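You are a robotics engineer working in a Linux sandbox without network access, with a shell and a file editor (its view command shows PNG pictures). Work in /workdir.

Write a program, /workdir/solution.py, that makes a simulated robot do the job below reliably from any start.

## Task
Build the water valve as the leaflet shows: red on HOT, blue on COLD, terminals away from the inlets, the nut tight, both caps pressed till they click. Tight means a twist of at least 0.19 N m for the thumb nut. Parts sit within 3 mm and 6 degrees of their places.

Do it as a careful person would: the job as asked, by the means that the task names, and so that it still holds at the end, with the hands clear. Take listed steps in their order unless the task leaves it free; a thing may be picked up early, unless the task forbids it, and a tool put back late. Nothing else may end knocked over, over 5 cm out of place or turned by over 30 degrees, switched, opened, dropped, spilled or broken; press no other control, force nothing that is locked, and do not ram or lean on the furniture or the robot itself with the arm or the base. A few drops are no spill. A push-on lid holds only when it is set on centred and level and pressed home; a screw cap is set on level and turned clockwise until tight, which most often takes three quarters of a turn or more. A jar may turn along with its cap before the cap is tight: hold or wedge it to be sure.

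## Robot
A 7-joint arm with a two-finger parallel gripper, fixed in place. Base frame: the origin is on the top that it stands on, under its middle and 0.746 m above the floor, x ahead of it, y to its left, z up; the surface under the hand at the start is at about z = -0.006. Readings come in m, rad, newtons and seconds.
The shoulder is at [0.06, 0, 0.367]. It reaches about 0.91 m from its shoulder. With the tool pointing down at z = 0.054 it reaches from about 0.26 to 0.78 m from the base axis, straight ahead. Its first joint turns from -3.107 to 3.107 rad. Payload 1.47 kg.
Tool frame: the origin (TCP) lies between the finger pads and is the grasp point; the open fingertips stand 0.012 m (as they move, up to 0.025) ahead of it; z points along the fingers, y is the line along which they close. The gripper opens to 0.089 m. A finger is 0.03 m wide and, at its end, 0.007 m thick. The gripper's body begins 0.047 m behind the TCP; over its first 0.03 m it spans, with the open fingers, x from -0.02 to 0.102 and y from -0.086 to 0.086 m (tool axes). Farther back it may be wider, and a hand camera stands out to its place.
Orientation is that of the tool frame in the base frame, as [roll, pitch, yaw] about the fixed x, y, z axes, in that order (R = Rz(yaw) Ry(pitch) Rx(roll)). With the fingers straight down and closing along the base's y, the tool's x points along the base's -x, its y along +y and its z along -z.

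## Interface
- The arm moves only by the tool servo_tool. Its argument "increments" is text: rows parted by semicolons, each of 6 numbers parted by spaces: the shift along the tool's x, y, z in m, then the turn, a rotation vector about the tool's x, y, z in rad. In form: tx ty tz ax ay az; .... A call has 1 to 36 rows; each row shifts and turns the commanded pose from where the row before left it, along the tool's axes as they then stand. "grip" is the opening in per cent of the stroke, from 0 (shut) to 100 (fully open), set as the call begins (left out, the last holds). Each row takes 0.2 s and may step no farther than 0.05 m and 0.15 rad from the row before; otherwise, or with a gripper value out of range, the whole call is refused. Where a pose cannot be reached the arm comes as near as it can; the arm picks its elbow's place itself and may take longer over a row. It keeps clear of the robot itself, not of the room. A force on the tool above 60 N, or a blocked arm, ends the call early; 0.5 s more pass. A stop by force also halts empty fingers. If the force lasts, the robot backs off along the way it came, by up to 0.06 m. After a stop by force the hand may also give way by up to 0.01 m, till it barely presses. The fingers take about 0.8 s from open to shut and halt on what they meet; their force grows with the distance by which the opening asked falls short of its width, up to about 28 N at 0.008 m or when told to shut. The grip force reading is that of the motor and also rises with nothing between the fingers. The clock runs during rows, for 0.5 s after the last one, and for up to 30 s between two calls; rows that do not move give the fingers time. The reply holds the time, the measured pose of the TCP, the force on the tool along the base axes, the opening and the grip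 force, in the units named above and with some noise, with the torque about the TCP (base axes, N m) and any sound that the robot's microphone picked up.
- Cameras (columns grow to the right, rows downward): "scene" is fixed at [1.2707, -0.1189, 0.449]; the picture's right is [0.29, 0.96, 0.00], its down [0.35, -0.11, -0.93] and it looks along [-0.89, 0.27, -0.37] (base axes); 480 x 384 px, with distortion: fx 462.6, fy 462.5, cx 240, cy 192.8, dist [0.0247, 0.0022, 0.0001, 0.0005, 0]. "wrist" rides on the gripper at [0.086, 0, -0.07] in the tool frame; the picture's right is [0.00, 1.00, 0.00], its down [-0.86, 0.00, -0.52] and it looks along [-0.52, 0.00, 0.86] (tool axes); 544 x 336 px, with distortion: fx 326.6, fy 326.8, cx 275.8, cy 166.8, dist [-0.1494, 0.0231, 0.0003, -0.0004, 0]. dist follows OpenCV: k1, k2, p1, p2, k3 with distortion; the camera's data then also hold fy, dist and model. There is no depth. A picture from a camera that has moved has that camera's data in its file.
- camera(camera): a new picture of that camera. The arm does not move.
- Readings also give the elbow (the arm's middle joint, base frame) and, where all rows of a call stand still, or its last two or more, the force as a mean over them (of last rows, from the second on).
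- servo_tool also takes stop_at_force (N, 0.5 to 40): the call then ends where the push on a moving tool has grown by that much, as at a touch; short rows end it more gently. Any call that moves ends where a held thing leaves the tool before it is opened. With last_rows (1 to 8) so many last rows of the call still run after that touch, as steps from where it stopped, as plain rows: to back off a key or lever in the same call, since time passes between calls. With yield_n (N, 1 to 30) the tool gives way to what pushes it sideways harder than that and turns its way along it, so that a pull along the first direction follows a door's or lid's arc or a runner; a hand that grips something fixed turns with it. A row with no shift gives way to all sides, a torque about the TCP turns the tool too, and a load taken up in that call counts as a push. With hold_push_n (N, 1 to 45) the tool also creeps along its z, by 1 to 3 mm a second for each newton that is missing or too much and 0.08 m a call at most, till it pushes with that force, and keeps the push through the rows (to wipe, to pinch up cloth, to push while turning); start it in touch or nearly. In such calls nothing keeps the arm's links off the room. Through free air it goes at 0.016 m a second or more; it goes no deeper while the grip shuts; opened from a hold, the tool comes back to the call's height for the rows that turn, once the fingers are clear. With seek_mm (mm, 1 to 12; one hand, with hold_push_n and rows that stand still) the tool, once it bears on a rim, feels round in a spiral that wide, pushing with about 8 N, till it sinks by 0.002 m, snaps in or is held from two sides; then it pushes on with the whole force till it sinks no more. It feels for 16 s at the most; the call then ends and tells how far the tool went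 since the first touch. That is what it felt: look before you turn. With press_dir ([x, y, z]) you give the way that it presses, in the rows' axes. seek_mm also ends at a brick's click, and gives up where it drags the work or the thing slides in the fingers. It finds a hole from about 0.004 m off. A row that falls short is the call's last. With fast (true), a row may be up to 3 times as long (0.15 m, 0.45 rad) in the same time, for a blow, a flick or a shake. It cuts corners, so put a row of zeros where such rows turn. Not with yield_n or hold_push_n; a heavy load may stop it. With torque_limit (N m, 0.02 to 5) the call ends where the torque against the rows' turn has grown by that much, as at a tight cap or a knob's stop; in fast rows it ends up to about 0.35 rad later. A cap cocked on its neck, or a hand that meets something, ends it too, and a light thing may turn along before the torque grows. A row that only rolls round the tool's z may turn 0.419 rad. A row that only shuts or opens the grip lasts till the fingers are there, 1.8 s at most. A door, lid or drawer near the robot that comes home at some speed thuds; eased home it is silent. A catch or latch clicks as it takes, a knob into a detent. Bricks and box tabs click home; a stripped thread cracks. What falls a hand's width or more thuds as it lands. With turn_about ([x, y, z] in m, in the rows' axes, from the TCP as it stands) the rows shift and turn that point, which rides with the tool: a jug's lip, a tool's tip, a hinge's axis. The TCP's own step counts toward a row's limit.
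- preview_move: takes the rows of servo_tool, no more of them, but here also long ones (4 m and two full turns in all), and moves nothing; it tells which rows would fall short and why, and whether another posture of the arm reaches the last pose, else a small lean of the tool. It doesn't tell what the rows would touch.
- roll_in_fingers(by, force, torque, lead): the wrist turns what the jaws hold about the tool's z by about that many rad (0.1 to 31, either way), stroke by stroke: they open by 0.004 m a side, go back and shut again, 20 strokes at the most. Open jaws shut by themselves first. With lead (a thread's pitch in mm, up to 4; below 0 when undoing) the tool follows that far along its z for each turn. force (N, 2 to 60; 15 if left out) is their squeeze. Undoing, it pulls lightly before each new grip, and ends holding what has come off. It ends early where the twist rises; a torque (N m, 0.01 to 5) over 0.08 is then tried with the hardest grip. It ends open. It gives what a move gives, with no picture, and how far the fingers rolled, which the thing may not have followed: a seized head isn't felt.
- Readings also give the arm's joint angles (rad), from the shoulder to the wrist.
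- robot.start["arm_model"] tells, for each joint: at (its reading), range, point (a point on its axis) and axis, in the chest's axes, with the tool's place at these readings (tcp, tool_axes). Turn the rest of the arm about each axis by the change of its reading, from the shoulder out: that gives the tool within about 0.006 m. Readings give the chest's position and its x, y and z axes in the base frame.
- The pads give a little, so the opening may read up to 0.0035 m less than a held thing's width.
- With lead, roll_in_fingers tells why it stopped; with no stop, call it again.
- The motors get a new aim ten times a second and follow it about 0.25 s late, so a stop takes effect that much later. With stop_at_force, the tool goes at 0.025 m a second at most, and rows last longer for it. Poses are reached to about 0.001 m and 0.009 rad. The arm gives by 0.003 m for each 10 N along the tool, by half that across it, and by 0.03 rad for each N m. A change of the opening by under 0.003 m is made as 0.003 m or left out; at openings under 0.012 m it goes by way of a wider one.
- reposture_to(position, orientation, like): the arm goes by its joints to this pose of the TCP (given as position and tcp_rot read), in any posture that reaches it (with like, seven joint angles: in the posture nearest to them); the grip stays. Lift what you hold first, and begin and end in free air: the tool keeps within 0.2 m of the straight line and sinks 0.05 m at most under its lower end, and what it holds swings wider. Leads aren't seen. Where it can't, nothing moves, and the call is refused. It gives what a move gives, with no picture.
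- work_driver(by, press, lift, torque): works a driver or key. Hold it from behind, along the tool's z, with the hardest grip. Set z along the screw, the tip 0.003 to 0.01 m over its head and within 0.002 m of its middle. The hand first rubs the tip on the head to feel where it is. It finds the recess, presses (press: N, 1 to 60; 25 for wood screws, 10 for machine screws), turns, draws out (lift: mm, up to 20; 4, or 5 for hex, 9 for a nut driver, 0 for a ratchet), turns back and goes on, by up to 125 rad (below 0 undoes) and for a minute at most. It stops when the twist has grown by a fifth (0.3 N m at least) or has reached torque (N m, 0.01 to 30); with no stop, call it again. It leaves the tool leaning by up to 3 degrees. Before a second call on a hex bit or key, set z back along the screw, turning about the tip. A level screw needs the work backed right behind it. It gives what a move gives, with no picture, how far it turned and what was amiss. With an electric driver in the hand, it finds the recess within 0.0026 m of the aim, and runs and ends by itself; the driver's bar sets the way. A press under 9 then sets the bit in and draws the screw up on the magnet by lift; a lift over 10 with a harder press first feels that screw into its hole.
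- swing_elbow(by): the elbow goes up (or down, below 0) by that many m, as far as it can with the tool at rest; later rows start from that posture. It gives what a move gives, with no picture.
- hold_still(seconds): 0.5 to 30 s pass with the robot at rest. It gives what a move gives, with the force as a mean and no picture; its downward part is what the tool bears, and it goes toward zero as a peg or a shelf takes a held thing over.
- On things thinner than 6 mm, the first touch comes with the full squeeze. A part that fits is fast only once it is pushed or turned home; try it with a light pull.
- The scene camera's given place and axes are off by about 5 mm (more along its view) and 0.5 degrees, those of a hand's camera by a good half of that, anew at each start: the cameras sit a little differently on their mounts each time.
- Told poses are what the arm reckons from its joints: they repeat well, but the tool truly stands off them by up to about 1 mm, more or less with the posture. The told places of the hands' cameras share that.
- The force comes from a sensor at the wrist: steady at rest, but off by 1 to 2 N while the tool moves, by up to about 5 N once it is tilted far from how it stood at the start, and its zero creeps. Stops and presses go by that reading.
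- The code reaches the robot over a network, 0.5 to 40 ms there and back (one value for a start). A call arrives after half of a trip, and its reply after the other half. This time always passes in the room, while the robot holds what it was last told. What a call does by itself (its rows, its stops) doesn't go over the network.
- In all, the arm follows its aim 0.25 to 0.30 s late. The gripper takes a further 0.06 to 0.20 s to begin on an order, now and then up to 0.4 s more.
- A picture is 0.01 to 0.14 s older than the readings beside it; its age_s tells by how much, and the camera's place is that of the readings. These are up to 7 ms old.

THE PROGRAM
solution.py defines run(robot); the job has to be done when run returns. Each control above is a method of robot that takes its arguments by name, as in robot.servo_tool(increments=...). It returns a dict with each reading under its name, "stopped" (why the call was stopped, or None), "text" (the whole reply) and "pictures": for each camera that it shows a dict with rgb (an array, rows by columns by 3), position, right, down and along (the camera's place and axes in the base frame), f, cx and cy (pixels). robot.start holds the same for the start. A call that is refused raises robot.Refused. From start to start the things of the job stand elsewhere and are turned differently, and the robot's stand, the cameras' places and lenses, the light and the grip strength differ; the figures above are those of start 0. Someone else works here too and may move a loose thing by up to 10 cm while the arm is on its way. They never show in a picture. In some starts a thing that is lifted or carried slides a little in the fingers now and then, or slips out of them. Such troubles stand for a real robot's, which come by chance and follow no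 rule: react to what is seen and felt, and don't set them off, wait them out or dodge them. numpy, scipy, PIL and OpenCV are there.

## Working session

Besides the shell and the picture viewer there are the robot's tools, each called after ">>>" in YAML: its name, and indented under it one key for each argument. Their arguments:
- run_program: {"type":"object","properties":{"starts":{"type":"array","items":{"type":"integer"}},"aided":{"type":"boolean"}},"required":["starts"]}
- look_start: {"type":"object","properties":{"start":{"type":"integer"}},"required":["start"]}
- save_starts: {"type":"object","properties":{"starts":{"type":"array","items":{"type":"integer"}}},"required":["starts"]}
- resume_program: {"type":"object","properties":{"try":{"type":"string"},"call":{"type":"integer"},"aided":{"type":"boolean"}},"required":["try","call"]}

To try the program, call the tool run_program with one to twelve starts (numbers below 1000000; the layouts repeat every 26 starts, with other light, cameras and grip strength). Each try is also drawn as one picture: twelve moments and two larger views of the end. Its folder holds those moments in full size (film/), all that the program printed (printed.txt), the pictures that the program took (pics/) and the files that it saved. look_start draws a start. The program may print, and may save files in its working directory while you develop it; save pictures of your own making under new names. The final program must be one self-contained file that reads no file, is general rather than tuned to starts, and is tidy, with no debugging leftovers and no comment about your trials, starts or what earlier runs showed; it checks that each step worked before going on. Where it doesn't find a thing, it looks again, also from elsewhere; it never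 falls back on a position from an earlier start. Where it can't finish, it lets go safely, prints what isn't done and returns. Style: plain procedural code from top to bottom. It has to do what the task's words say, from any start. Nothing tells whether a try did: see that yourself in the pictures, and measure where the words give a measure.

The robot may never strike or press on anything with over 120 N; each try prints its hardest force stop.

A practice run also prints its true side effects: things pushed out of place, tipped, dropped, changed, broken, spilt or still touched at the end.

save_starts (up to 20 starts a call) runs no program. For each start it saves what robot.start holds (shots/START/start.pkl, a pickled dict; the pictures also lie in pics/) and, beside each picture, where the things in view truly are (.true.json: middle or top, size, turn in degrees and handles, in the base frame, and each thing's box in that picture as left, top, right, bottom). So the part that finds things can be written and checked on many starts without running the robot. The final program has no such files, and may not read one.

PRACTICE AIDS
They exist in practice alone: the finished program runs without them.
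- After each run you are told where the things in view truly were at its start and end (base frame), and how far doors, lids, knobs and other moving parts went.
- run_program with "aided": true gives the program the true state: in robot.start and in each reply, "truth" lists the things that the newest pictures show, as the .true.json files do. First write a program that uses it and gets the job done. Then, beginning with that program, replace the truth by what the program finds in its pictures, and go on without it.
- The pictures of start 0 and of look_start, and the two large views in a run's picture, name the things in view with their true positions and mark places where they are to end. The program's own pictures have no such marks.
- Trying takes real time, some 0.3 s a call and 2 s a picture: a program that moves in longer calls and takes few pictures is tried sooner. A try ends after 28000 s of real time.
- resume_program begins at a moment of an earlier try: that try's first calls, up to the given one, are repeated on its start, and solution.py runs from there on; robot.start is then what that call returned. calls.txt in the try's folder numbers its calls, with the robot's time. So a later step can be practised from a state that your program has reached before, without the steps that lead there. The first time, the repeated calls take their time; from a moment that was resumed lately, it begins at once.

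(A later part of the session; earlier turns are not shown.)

View /tmp/m.png

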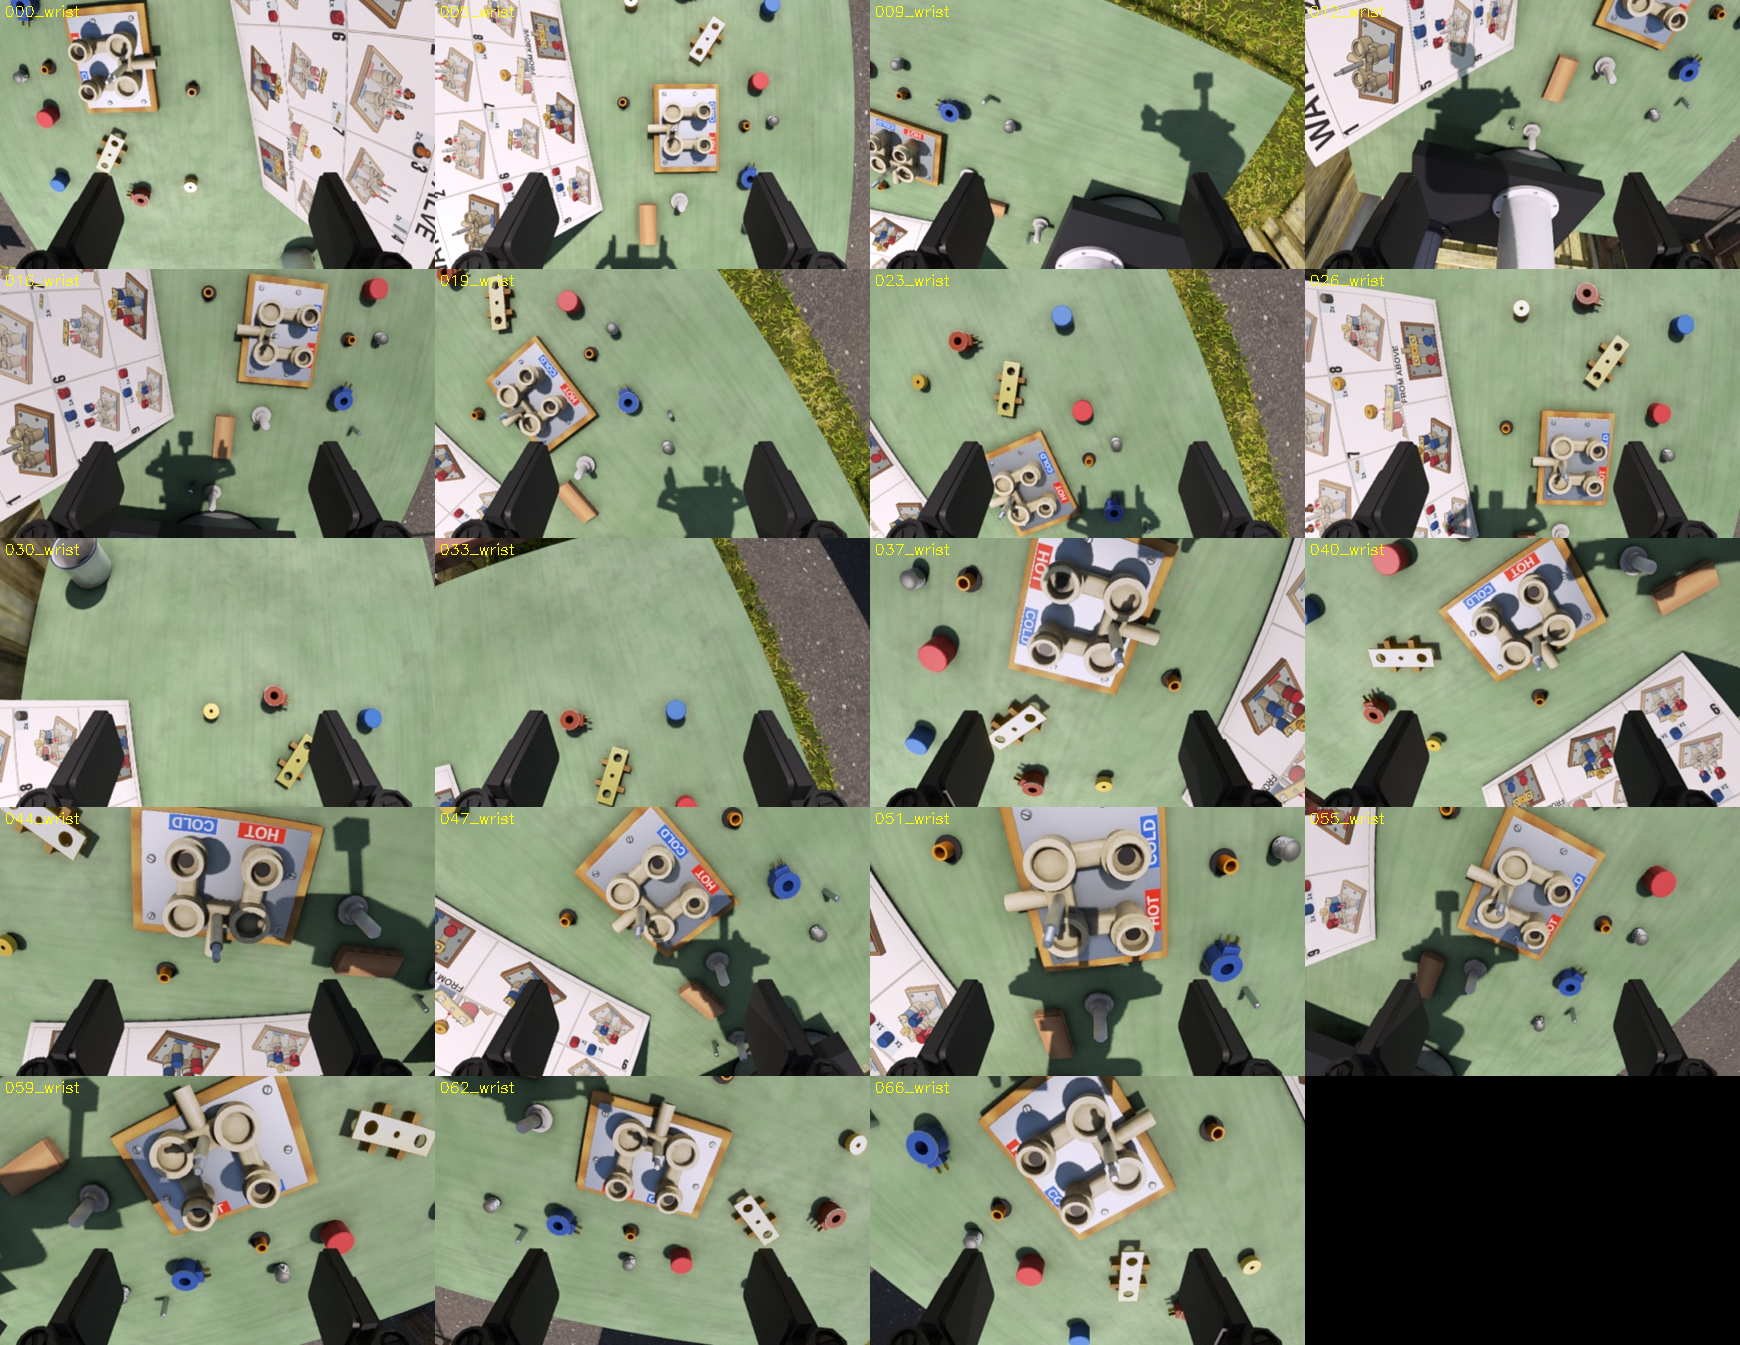

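>>> run_program:
  starts: [104,105,106,107,108,109,110,111,112,113,114]
  aided: true

```text
start 104: the program ran to its end; ended at 91 s after 73 calls; force stops 0; side effects: none; picture: runs/012_start104/film.png
truly, at the start (base frame, m): valve diaphragm middle [0.486, 0.316, 0.003], turned 51.0 degrees; valve plunger middle [0.576, 0.085, 0.01], turned 16.0 degrees; guide tube middle [0.335, 0.028, 0.022], turned -30.0 degrees; red solenoid middle [0.383, 0.289, 0.007], turned 160.0 degrees; inlet screen middle [0.147, 0.229, 0.005], turned 169.0 degrees; valve plunger middle [0.281, 0.072, 0.01], turned -88.0 degrees; guide tube middle [0.328, 0.154, 0.022], turned 80.0 degrees; blue solenoid middle [0.424, 0.019, 0.007], turned -159.0 degrees; inlet screen middle [0.483, 0.058, 0.005], turned -36.0 degrees; yoke plate middle [0.627, 0.247, 0.008], turned -17.0 degrees; red dust cap middle [0.593, 0.034, 0.007], turned -166.0 degrees; blue dust cap middle [0.783, 0.169, 0.007], turned -88.0 degrees; thumb nut middle [0.64, 0.167, 0.003], turned 118.0 degrees; leaflet middle [0.481, 0.479, 0.127], turned 10.0 degrees; plunger holder middle [0.287, 0.252, 0.01], turned 0.0 degrees; plate rest middle [0.627, 0.247, 0.0], turned -17.0 degrees
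truly, at the end (base frame, m): valve diaphragm middle [0.486, 0.316, 0.003], turned 51.0 degrees; valve plunger middle [0.576, 0.085, 0.01], turned 16.0 degrees; guide tube middle [0.335, 0.028, 0.022], turned -30.0 degrees; red solenoid middle [0.383, 0.289, 0.007], turned 160.0 degrees; inlet screen middle [0.147, 0.229, 0.005], turned 169.0 degrees; valve diaphragm middle [0.189, 0.295, 0.003], turned -28.0 degrees; valve plunger middle [0.281, 0.072, 0.01], turned -88.0 degrees; guide tube middle [0.328, 0.154, 0.022], turned 80.0 degrees; blue solenoid middle [0.424, 0.019, 0.007], turned -159.0 degrees; inlet screen middle [0.483, 0.058, 0.005], turned -36.0 degrees; yoke plate middle [0.627, 0.247, 0.008], turned -17.0 degrees; red dust cap middle [0.593, 0.034, 0.007], turned -166.0 degrees; blue dust cap middle [0.783, 0.169, 0.007], turned -88.0 degrees; thumb nut middle [0.64, 0.167, 0.003], turned 118.0 degrees; plunger holder middle [0.287, 0.252, 0.01], turned 0.0 degrees; plate rest middle [0.627, 0.247, 0.0], turned -17.0 degrees
real 108 cpu 18

start 105: the program ran to its end; ended at 75 s after 61 calls; force stops 0; side effects: none; picture: runs/012_start105/film.png
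truly, at the start (base frame, m): valve diaphragm middle [0.352, 0.124, 0.001], turned 64.0 degrees; valve plunger middle [0.269, 0.013, 0.009], turned -154.0 degrees; guide tube middle [0.205, 0.363, 0.02], turned -137.0 degrees; red solenoid middle [0.397, 0.04, 0.006], turned -7.0 degrees; inlet screen middle [0.173, 0.153, 0.004], turned -20.0 degrees; valve diaphragm middle [0.475, 0.264, 0.001], turned 156.0 degrees; valve plunger middle [0.448, -0.006, 0.009], turned 139.0 degrees; guide tube middle [0.58, 0.239, 0.02], turned -41.0 degrees; blue solenoid middle [0.738, 0.066, 0.006], turned -4.0 degrees; inlet screen middle [0.358, -0.088, 0.004], turned -97.0 degrees; yoke plate middle [0.673, 0.146, 0.006], turned -31.0 degrees; red dust cap middle [0.734, -0.075, 0.006], turned -85.0 degrees; blue dust cap middle [0.795, 0.029, 0.006], turned 25.0 degrees; thumb nut middle [0.641, 0.214, 0.001], turned 174.0 degrees
truly, at the end (base frame, m): valve diaphragm middle [0.352, 0.124, 0.001], turned 64.0 degrees; valve plunger middle [0.269, 0.013, 0.009], turned -154.0 degrees; guide tube middle [0.205, 0.363, 0.02], turned -137.0 degrees; red solenoid middle [0.397, 0.04, 0.006], turned -7.0 degrees; inlet screen middle [0.173, 0.153, 0.004], turned -20.0 degrees; valve diaphragm middle [0.475, 0.264, 0.001], turned 156.0 degrees; valve plunger middle [0.448, -0.006, 0.009], turned 139.0 degrees; guide tube middle [0.58, 0.239, 0.02], turned -41.0 degrees; blue solenoid middle [0.738, 0.066, 0.006], turned -4.0 degrees; inlet screen middle [0.358, -0.088, 0.004], turned -97.0 degrees; yoke plate middle [0.673, 0.146, 0.006], turned -31.0 degrees; red dust cap middle [0.734, -0.075, 0.006], turned -85.0 degrees; blue dust cap middle [0.795, 0.029, 0.006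], turned 25.0 degrees; thumb nut middle [0.641, 0.214, 0.001], turned 174.0 degrees; plunger holder middle [0.304, 0.219, 0.0], turned -3.0 degrees; plate rest middle [0.673, 0.146, -0.001], turned -31.0 degrees
real 80 cpu 8

start 106: the program ran to its end; ended at 93 s after 73 calls; force stops 0; side effects: none; picture: runs/012_start106/film.png
truly, at the start (base frame, m): valve diaphragm middle [0.567, 0.015, -0.001], turned -68.0 degrees; valve plunger middle [0.295, 0.14, 0.007], turned 141.0 degrees; guide tube middle [0.379, 0.068, 0.018], turned -50.0 degrees; red solenoid middle [0.703, 0.144, 0.004], turned -95.0 degrees; inlet screen middle [0.155, 0.258, 0.002], turned 91.0 degrees; valve diaphragm middle [0.388, 0.178, -0.001], turned -172.0 degrees; valve plunger middle [0.706, 0.202, 0.007], turned 130.0 degrees; guide tube middle [0.33, 0.199, 0.018], turned -13.0 degrees; blue solenoid middle [0.456, 0.087, 0.004], turned -39.0 degrees; inlet screen middle [0.507, 0.152, 0.002], turned 153.0 degrees; yoke plate middle [0.681, 0.343, 0.004], turned 25.0 degrees; red dust cap middle [0.801, 0.259, 0.004], turned -77.0 degrees; blue dust cap middle [0.563, 0.146, 0.004], turned -65.0 degrees; thumb nut middle [0.645, 0.197, -0.001], turned -126.0 degrees
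truly, at the end (base frame, m): valve diaphragm middle [0.567, 0.015, -0.001], turned -68.0 degrees; valve plunger middle [0.295, 0.14, 0.007], turned 141.0 degrees; guide tube middle [0.379, 0.068, 0.018], turned -50.0 degrees; red solenoid middle [0.703, 0.144, 0.004], turned -95.0 degrees; inlet screen middle [0.155, 0.258, 0.002], turned 91.0 degrees; valve diaphragm middle [0.388, 0.178, -0.001], turned -172.0 degrees; valve plunger middle [0.706, 0.202, 0.007], turned 130.0 degrees; guide tube middle [0.33, 0.199, 0.018], turned -13.0 degrees; blue solenoid middle [0.456, 0.087, 0.004], turned -39.0 degrees; inlet screen middle [0.507, 0.152, 0.002], turned 153.0 degrees; yoke plate middle [0.681, 0.343, 0.004], turned 25.0 degrees; red dust cap middle [0.801, 0.259, 0.004], turned -77.0 degrees; blue dust cap middle [0.563, 0.146, 0.004], turned -65.0 degrees; thumb nut middle [0.645, 0.197, -0.001], turned -126.0 degrees; plunger holder middle [0.325, 0.288, -0.002], turned 3.0 degrees; plate rest middle [0.681, 0.343, -0.003], turned 25.0 degrees
real 106 cpu 16

start 107: the program ran to its end; ended at 72 s after 61 calls; force stops 0; side effects: none; picture: runs/012_start107/film.png
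truly, at the start (base frame, m): valve diaphragm middle [0.523, 0.184, 0.0], turned -150.0 degrees; valve plunger middle [0.399, -0.068, 0.008], turned 111.0 degrees; guide tube middle [0.334, 0.129, 0.019], turned 17.0 degrees; red solenoid middle [0.192, -0.253, 0.005], turned 117.0 degrees; inlet screen middle [0.569, 0.261, 0.003], turned -70.0 degrees; valve diaphragm middle [0.628, 0.061, 0.0], turned -8.0 degrees; valve plunger middle [0.776, 0.245, 0.008], turned -111.0 degrees; guide tube middle [0.311, 0.228, 0.019], turned -12.0 degrees; blue solenoid middle [0.141, -0.188, 0.005], turned -32.0 degrees; inlet screen middle [0.654, 0.214, 0.003], turned 0.0 degrees; yoke plate middle [0.309, -0.131, 0.005], turned -163.0 degrees; red dust cap middle [0.259, 0.126, 0.005], turned -83.0 degrees; blue dust cap middle [0.429, 0.243, 0.005], turned -155.0 degrees; thumb nut middle [0.159, -0.092, 0.0], turned 166.0 degrees; leaflet middle [0.694, -0.1, 0.124], turned -129.0 degrees; plunger holder middle [0.622, 0.12, -0.001], turned -140.0 degrees
truly, at the end (base frame, m): valve diaphragm middle [0.523, 0.184, 0.0], turned -150.0 degrees; valve plunger middle [0.399, -0.068, 0.008], turned 111.0 degrees; guide tube middle [0.334, 0.129, 0.019], turned 17.0 degrees; red solenoid middle [0.192, -0.253, 0.005], turned 117.0 degrees; inlet screen middle [0.569, 0.261, 0.003], turned -70.0 degrees; valve diaphragm middle [0.628, 0.061, 0.0], turned -8.0 degrees; valve plunger middle [0.776, 0.245, 0.008], turned -111.0 degrees; guide tube middle [0.311, 0.228, 0.019], turned -12.0 degrees; blue solenoid middle [0.141, -0.188, 0.005], turned -32.0 degrees; inlet screen middle [0.654, 0.214, 0.003], turned 0.0 degrees; yoke plate middle [0.309, -0.131, 0.005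], turned -163.0 degrees; red dust cap middle [0.259, 0.126, 0.005], turned -83.0 degrees; blue dust cap middle [0.429, 0.243, 0.005], turned -155.0 degrees; thumb nut middle [0.159, -0.092, 0.0], turned 166.0 degrees; plunger holder middle [0.622, 0.12, -0.001], turned -140.0 degrees; plate rest middle [0.309, -0.131, -0.002], turned -163.0 degrees
real 83 cpu 8

start 108: the program ran to its end; ended at 74 s after 61 calls; force stops 0; side effects: none; picture: runs/012_start108/film.png
truly, at the start (base frame, m): valve diaphragm middle [0.378, 0.227, 0.001], turned -110.0 degrees; valve plunger middle [0.196, 0.027, 0.008], turned 70.0 degrees; guide tube middle [0.448, -0.028, 0.02], turned 46.0 degrees; red solenoid middle [0.739, 0.13, 0.005], turned -67.0 degrees; inlet screen middle [0.337, 0.091, 0.004], turned 136.0 degrees; valve diaphragm middle [0.377, 0.148, 0.001], turned 95.0 degrees; valve plunger middle [0.628, 0.088, 0.008], turned -81.0 degrees; guide tube middle [0.549, 0.251, 0.02], turned 163.0 degrees; blue solenoid middle [0.824, 0.188, 0.005], turned 13.0 degrees; inlet screen middle [0.47, 0.202, 0.004], turned -163.0 degrees; yoke plate middle [0.711, 0.203, 0.006], turned -16.0 degrees; red dust cap middle [0.87, 0.025, 0.005], turned -8.0 degrees; blue dust cap middle [0.591, -0.042, 0.005], turned -72.0 degrees; thumb nut middle [0.716, -0.036, 0.001], turned 164.0 degrees; plunger holder middle [0.302, 0.181, -0.001], turned 5.0 degrees
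truly, at the end (base frame, m): valve diaphragm middle [0.378, 0.227, 0.001], turned -110.0 degrees; valve plunger middle [0.196, 0.027, 0.008], turned 70.0 degrees; guide tube middle [0.448, -0.028, 0.02], turned 46.0 degrees; red solenoid middle [0.739, 0.13, 0.005], turned -67.0 degrees; inlet screen middle [0.337, 0.091, 0.004], turned 136.0 degrees; valve diaphragm middle [0.377, 0.148, 0.001], turned 95.0 degrees; valve plunger middle [0.628, 0.088, 0.008], turned -81.0 degrees; guide tube middle [0.549, 0.251, 0.02], turned 163.0 degrees; blue solenoid middle [0.824, 0.188, 0.005], turned 13.0 degrees; inlet screen middle [0.47, 0.202, 0.004], turned -163.0 degrees; yoke plate middle [0.711, 0.203, 0.006], turned -16.0 degrees; red dust cap middle [0.87, 0.025, 0.005], turned -8.0 degrees; blue dust cap middle [0.591, -0.042, 0.005], turned -72.0 degrees; thumb nut middle [0.716, -0.036, 0.001], turned 164.0 degrees; plunger holder middle [0.302, 0.181, -0.001], turned 5.0 degrees; plate rest middle [0.711, 0.203, -0.002], turned -16.0 degrees
real 83 cpu 8

start 109: the program ran to its end; ended at 74 s after 61 calls; force stops 0; side effects: none; picture: runs/012_start109/film.png
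truly, at the start (base frame, m): valve diaphragm middle [0.736, -0.121, 0.007], turned -175.0 degrees; valve plunger middle [0.761, -0.214, 0.015], turned -61.0 degrees; guide tube middle [0.671, 0.043, 0.026], turned 121.0 degrees; red solenoid middle [0.373, 0.076, 0.012], turned -24.0 degrees; inlet screen middle [0.589, 0.085, 0.01], turned 64.0 degrees; valve diaphragm middle [0.618, 0.002, 0.007], turned 120.0 degrees; valve plunger middle [0.602, 0.049, 0.015], turned 164.0 degrees; guide tube middle [0.645, -0.213, 0.026], turned -102.0 degrees; blue solenoid middle [0.355, -0.12, 0.012], turned 131.0 degrees; inlet screen middle [0.523, -0.232, 0.01], turned 125.0 degrees; yoke plate middle [0.324, -0.196, 0.012], turned -177.0 degrees; red dust cap middle [0.421, -0.179, 0.012], turned -10.0 degrees; blue dust cap middle [0.339, -0.294, 0.012], turned 173.0 degrees; thumb nut middle [0.473, 0.046, 0.007], turned 64.0 degrees; plate rest middle [0.324, -0.196, 0.005], turned -177.0 degrees; leaflet middle [0.613, -0.38, 0.132], turned -171.0 degrees
truly, at the end (base frame, m): valve diaphragm middle [0.736, -0.121, 0.007], turned -175.0 degrees; valve plunger middle [0.761, -0.214, 0.015], turned -61.0 degrees; guide tube middle [0.671, 0.043, 0.026], turned 121.0 degrees; red solenoid middle [0.373, 0.076, 0.012], turned -24.0 degrees; inlet screen middle [0.589, 0.085, 0.01], turned 64.0 degrees; valve diaphragm middle [0.618, 0.002, 0.007], turned 120.0 degrees; valve plunger middle [0.602, 0.049, 0.015], turned 164.0 degrees; guide tube middle [0.645, -0.213, 0.026], turned -102.0 degrees; blue solenoid middle [0.355, -0.12, 0.012], turned 131.0 degrees; inlet screen middle [0.523, -0.232, 0.01], turned 125.0 degrees; yoke plate middle [0.324, -0.196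, 0.012], turned -177.0 degrees; red dust cap middle [0.421, -0.179, 0.012], turned -10.0 degrees; blue dust cap middle [0.339, -0.294, 0.012], turned 173.0 degrees; thumb nut middle [0.473, 0.046, 0.007], turned 64.0 degrees; plunger holder middle [0.734, -0.168, 0.006], turned -173.0 degrees; leaflet middle [0.613, -0.38, 0.132], turned -171.0 degrees
real 76 cpu 7

start 110: the program ran to its end; ended at 75 s after 61 calls; force stops 0; side effects: none; picture: runs/012_start110/film.png
truly, at the start (base frame, m): valve diaphragm middle [0.361, 0.129, 0.005], turned 13.0 degrees; valve plunger middle [0.293, -0.019, 0.012], turned -113.0 degrees; guide tube middle [0.255, -0.043, 0.024], turned 108.0 degrees; red solenoid middle [0.545, -0.12, 0.009], turned -65.0 degrees; inlet screen middle [0.478, -0.038, 0.008], turned -35.0 degrees; valve diaphragm middle [0.321, -0.187, 0.005], turned 162.0 degrees; valve plunger middle [0.333, 0.194, 0.012], turned 91.0 degrees; guide tube middle [0.402, -0.253, 0.024], turned -81.0 degrees; blue solenoid middle [0.482, -0.435, 0.009], turned 168.0 degrees; inlet screen middle [0.249, 0.113, 0.008], turned 70.0 degrees; yoke plate middle [0.617, -0.223, 0.01], turned -73.0 degrees; red dust cap middle [0.68, -0.194, 0.009], turned 139.0 degrees; blue dust cap middle [0.596, -0.3, 0.009], turned 39.0 degrees; thumb nut middle [0.474, -0.269, 0.005], turned -116.0 degrees
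truly, at the end (base frame, m): valve diaphragm middle [0.361, 0.129, 0.005], turned 13.0 degrees; valve plunger middle [0.293, -0.019, 0.012], turned -113.0 degrees; guide tube middle [0.255, -0.043, 0.024], turned 108.0 degrees; red solenoid middle [0.545, -0.12, 0.009], turned -65.0 degrees; inlet screen middle [0.478, -0.038, 0.008], turned -35.0 degrees; valve diaphragm middle [0.321, -0.187, 0.005], turned 162.0 degrees; valve plunger middle [0.333, 0.194, 0.012], turned 91.0 degrees; guide tube middle [0.402, -0.253, 0.024], turned -81.0 degrees; blue solenoid middle [0.482, -0.435, 0.009], turned 168.0 degrees; inlet screen middle [0.249, 0.113, 0.008], turned 70.0 degrees; yoke plate middle [0.617, -0.223, 0.01], turned -73.0 degrees; red dust cap middle [0.68, -0.194, 0.009], turned 139.0 degrees; blue dust cap middle [0.596, -0.3, 0.009], turned 39.0 degrees; thumb nut middle [0.474, -0.269, 0.005], turned -116.0 degrees; plunger holder middle [0.348, 0.055, 0.003], turned -51.0 degrees; leaflet middle [0.582, 0.079, 0.129], turned -54.0 degrees
real 77 cpu 7

start 111: the program ran to its end; ended at 70 s after 61 calls; force stops 0; side effects: none; picture: runs/012_start111/film.png
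truly, at the start (base frame, m): valve diaphragm middle [0.127, 0.273, 0.003], turned 27.0 degrees; valve plunger middle [0.311, -0.021, 0.011], turned 103.0 degrees; guide tube middle [0.359, -0.003, 0.022], turned 168.0 degrees; red solenoid middle [0.466, 0.057, 0.008], turned -13.0 degrees; inlet screen middle [0.337, 0.191, 0.006], turned 120.0 degrees; valve diaphragm middle [0.362, 0.077, 0.003], turned 99.0 degrees; valve plunger middle [0.585, 0.21, 0.011], turned -42.0 degrees; guide tube middle [0.194, 0.169, 0.022], turned 70.0 degrees; blue solenoid middle [0.571, 0.276, 0.008], turned -179.0 degrees; inlet screen middle [0.321, 0.135, 0.006], turned -47.0 degrees; yoke plate middle [0.691, 0.185, 0.008], turned -8.0 degrees; red dust cap middle [0.702, 0.359, 0.008], turned -109.0 degrees; blue dust cap middle [0.605, 0.1, 0.008], turned -20.0 degrees; thumb nut middle [0.786, 0.123, 0.003], turned 121.0 degrees; leaflet middle [0.402, 0.446, 0.128], turned 5.0 degrees; plunger holder middle [0.3, 0.241, 0.002], turned -2.0 degrees
truly, at the end (base frame, m): valve diaphragm middle [0.127, 0.273, 0.003], turned 27.0 degrees; valve plunger middle [0.311, -0.021, 0.011], turned 103.0 degrees; guide tube middle [0.359, -0.003, 0.022], turned 168.0 degrees; red solenoid middle [0.466, 0.057, 0.008], turned -13.0 degrees; inlet screen middle [0.337, 0.191, 0.006], turned 120.0 degrees; valve diaphragm middle [0.362, 0.077, 0.003], turned 99.0 degrees; valve plunger middle [0.585, 0.21, 0.011], turned -42.0 degrees; guide tube middle [0.194, 0.169, 0.022], turned 70.0 degrees; blue solenoid middle [0.571, 0.276, 0.008], turned -179.0 degrees; inlet screen middle [0.321, 0.135, 0.006], turned -47.0 degrees; yoke plate middle [0.691, 0.185, 0.008], turned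 -8.0 degrees; red dust cap middle [0.702, 0.359, 0.008], turned -109.0 degrees; blue dust cap middle [0.605, 0.1, 0.008], turned -20.0 degrees; thumb nut middle [0.786, 0.123, 0.003], turned 121.0 degrees; plunger holder middle [0.3, 0.241, 0.002], turned -2.0 degrees; plate rest middle [0.691, 0.185, 0.001], turned -8.0 degrees
real 75 cpu 8

start 112: the program ran to its end; ended at 74 s after 61 calls; force stops 0; side effects: none; picture: runs/012_start112/film.png
truly, at the start (base frame, m): valve diaphragm middle [0.446, 0.37, 0.002], turned 27.0 degrees; valve plunger middle [0.717, 0.425, 0.009], turned 88.0 degrees; guide tube middle [0.568, 0.203, 0.021], turned -85.0 degrees; red solenoid middle [0.261, 0.279, 0.006], turned -123.0 degrees; inlet screen middle [0.544, 0.354, 0.004], turned 47.0 degrees; valve diaphragm middle [0.482, 0.457, 0.002], turned -111.0 degrees; valve plunger middle [0.609, 0.443, 0.009], turned -32.0 degrees; guide tube middle [0.32, 0.22, 0.021], turned 7.0 degrees; blue solenoid middle [0.332, 0.356, 0.006], turned -10.0 degrees; inlet screen middle [0.433, 0.433, 0.004], turned -109.0 degrees; yoke plate middle [0.337, 0.087, 0.007], turned -153.0 degrees; red dust cap middle [0.286, 0.0, 0.006], turned 174.0 degrees; blue dust cap middle [0.263, 0.152, 0.006], turned -80.0 degrees; thumb nut middle [0.208, -0.032, 0.002], turned 104.0 degrees; leaflet middle [0.645, 0.022, 0.126], turned -147.0 degrees; plate rest middle [0.337, 0.087, -0.001], turned -153.0 degrees
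truly, at the end (base frame, m): valve diaphragm middle [0.446, 0.37, 0.002], turned 27.0 degrees; valve plunger middle [0.717, 0.425, 0.009], turned 88.0 degrees; guide tube middle [0.568, 0.203, 0.021], turned -85.0 degrees; red solenoid middle [0.261, 0.279, 0.006], turned -123.0 degrees; inlet screen middle [0.544, 0.354, 0.004], turned 47.0 degrees; valve diaphragm middle [0.482, 0.457, 0.002], turned -111.0 degrees; valve plunger middle [0.609, 0.443, 0.009], turned -32.0 degrees; guide tube middle [0.32, 0.22, 0.021], turned 7.0 degrees; blue solenoid middle [0.332, 0.356, 0.006], turned -10.0 degrees; inlet screen middle [0.433, 0.433, 0.004], turned -109.0 degrees; yoke plate middle [0.337, 0.087, 0.007], turned -153.0 degrees; red dust cap middle [0.286, 0.0, 0.006], turned 174.0 degrees; blue dust cap middle [0.263, 0.152, 0.006], turned -80.0 degrees; thumb nut middle [0.208, -0.032, 0.002], turned 104.0 degrees; plunger holder middle [0.619, 0.309, 0.0], turned -134.0 degrees; plate rest middle [0.337, 0.087, -0.001], turned -153.0 degrees
real 82 cpu 8

start 113: the program ran to its end; ended at 73 s after 61 calls; force stops 0; side effects: none; picture: runs/012_start113/film.png
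truly, at the start (base frame, m): valve diaphragm middle [0.29, -0.025, 0.008], turned 49.0 degrees; valve plunger middle [0.439, 0.134, 0.016], turned 28.0 degrees; guide tube middle [0.57, -0.117, 0.027], turned 170.0 degrees; red solenoid middle [0.681, -0.335, 0.013], turned 11.0 degrees; inlet screen middle [0.237, 0.201, 0.011], turned 0.0 degrees; valve diaphragm middle [0.224, 0.014, 0.008], turned 122.0 degrees; valve plunger middle [0.253, 0.12, 0.016], turned -150.0 degrees; guide tube middle [0.302, 0.236, 0.027], turned 124.0 degrees; blue solenoid middle [0.556, -0.302, 0.013], turned 130.0 degrees; inlet screen middle [0.479, 0.063, 0.011], turned -40.0 degrees; yoke plate middle [0.67, -0.096, 0.013], turned -40.0 degrees; red dust cap middle [0.311, -0.206, 0.013], turned -140.0 degrees; blue dust cap middle [0.63, -0.193, 0.013], turned -126.0 degrees; thumb nut middle [0.311, -0.098, 0.008], turned 141.0 degrees; leaflet middle [0.62, 0.206, 0.132], turned -48.0 degrees; plunger holder middle [0.343, 0.14, 0.016], turned -41.0 degrees
truly, at the end (base frame, m): valve diaphragm middle [0.29, -0.025, 0.008], turned 49.0 degrees; valve plunger middle [0.439, 0.134, 0.016], turned 28.0 degrees; guide tube middle [0.57, -0.117, 0.027], turned 170.0 degrees; red solenoid middle [0.681, -0.335, 0.013], turned 11.0 degrees; inlet screen middle [0.237, 0.201, 0.011], turned 0.0 degrees; valve diaphragm middle [0.224, 0.014, 0.008], turned 122.0 degrees; valve plunger middle [0.253, 0.12, 0.016], turned -150.0 degrees; guide tube middle [0.302, 0.236, 0.027], turned 124.0 degrees; blue solenoid middle [0.556, -0.302, 0.013], turned 130.0 degrees; inlet screen middle [0.479, 0.063, 0.011], turned -40.0 degrees; yoke plate middle [0.67, -0.096, 0.013],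 turned -40.0 degrees; red dust cap middle [0.311, -0.206, 0.013], turned -140.0 degrees; blue dust cap middle [0.63, -0.193, 0.013], turned -126.0 degrees; thumb nut middle [0.311, -0.098, 0.008], turned 141.0 degrees; plunger holder middle [0.343, 0.14, 0.016], turned -41.0 degrees; plate rest middle [0.67, -0.096, 0.006], turned -40.0 degrees
real 76 cpu 8

start 114: the program ran to its end; ended at 77 s after 64 calls; force stops 0; side effects: none; picture: runs/012_start114/film.png
truly, at the start (base frame, m): valve diaphragm middle [0.289, 0.097, 0.002], turned 155.0 degrees; valve plunger middle [0.41, 0.184, 0.009], turned 172.0 degrees; guide tube middle [0.366, 0.399, 0.021], turned -150.0 degrees; red solenoid middle [0.779, 0.23, 0.006], turned -150.0 degrees; inlet screen middle [0.221, 0.167, 0.005], turned 93.0 degrees; valve diaphragm middle [0.468, 0.066, 0.002], turned 105.0 degrees; valve plunger middle [0.524, 0.248, 0.009], turned -68.0 degrees; guide tube middle [0.277, 0.25, 0.021], turned 171.0 degrees; blue solenoid middle [0.722, 0.334, 0.006], turned -83.0 degrees; inlet screen middle [0.332, 0.13, 0.005], turned 133.0 degrees; yoke plate middle [0.578, 0.416, 0.007], turned 11.0 degrees; red dust cap middle [0.534, 0.183, 0.006], turned 27.0 degrees; blue dust cap middle [0.624, 0.266, 0.006], turned 166.0 degrees; thumb nut middle [0.398, 0.137, 0.002], turned 21.0 degrees
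truly, at the end (base frame, m): valve diaphragm middle [0.289, 0.097, 0.002], turned 155.0 degrees; valve plunger middle [0.41, 0.184, 0.009], turned 172.0 degrees; guide tube middle [0.366, 0.399, 0.021], turned -150.0 degrees; red solenoid middle [0.779, 0.23, 0.006], turned -150.0 degrees; inlet screen middle [0.221, 0.167, 0.005], turned 93.0 degrees; valve diaphragm middle [0.468, 0.066, 0.002], turned 105.0 degrees; valve plunger middle [0.524, 0.248, 0.009], turned -68.0 degrees; guide tube middle [0.277, 0.25, 0.021], turned 171.0 degrees; blue solenoid middle [0.722, 0.334, 0.006], turned -83.0 degrees; inlet screen middle [0.332, 0.13, 0.005], turned 133.0 degrees; yoke plate middle [0.578, 0.416, 0.007], turned 11.0 degrees; red dust cap middle [0.534, 0.183, 0.006], turned 27.0 degrees; blue dust cap middle [0.624, 0.266, 0.006], turned 166.0 degrees; thumb nut middle [0.398, 0.137, 0.002], turned 21.0 degrees; plunger holder middle [0.235, 0.352, 0.0], turned 4.0 degrees; plate rest middle [0.578, 0.416, -0.001], turned 11.0 degrees
real 88 cpu 10
```

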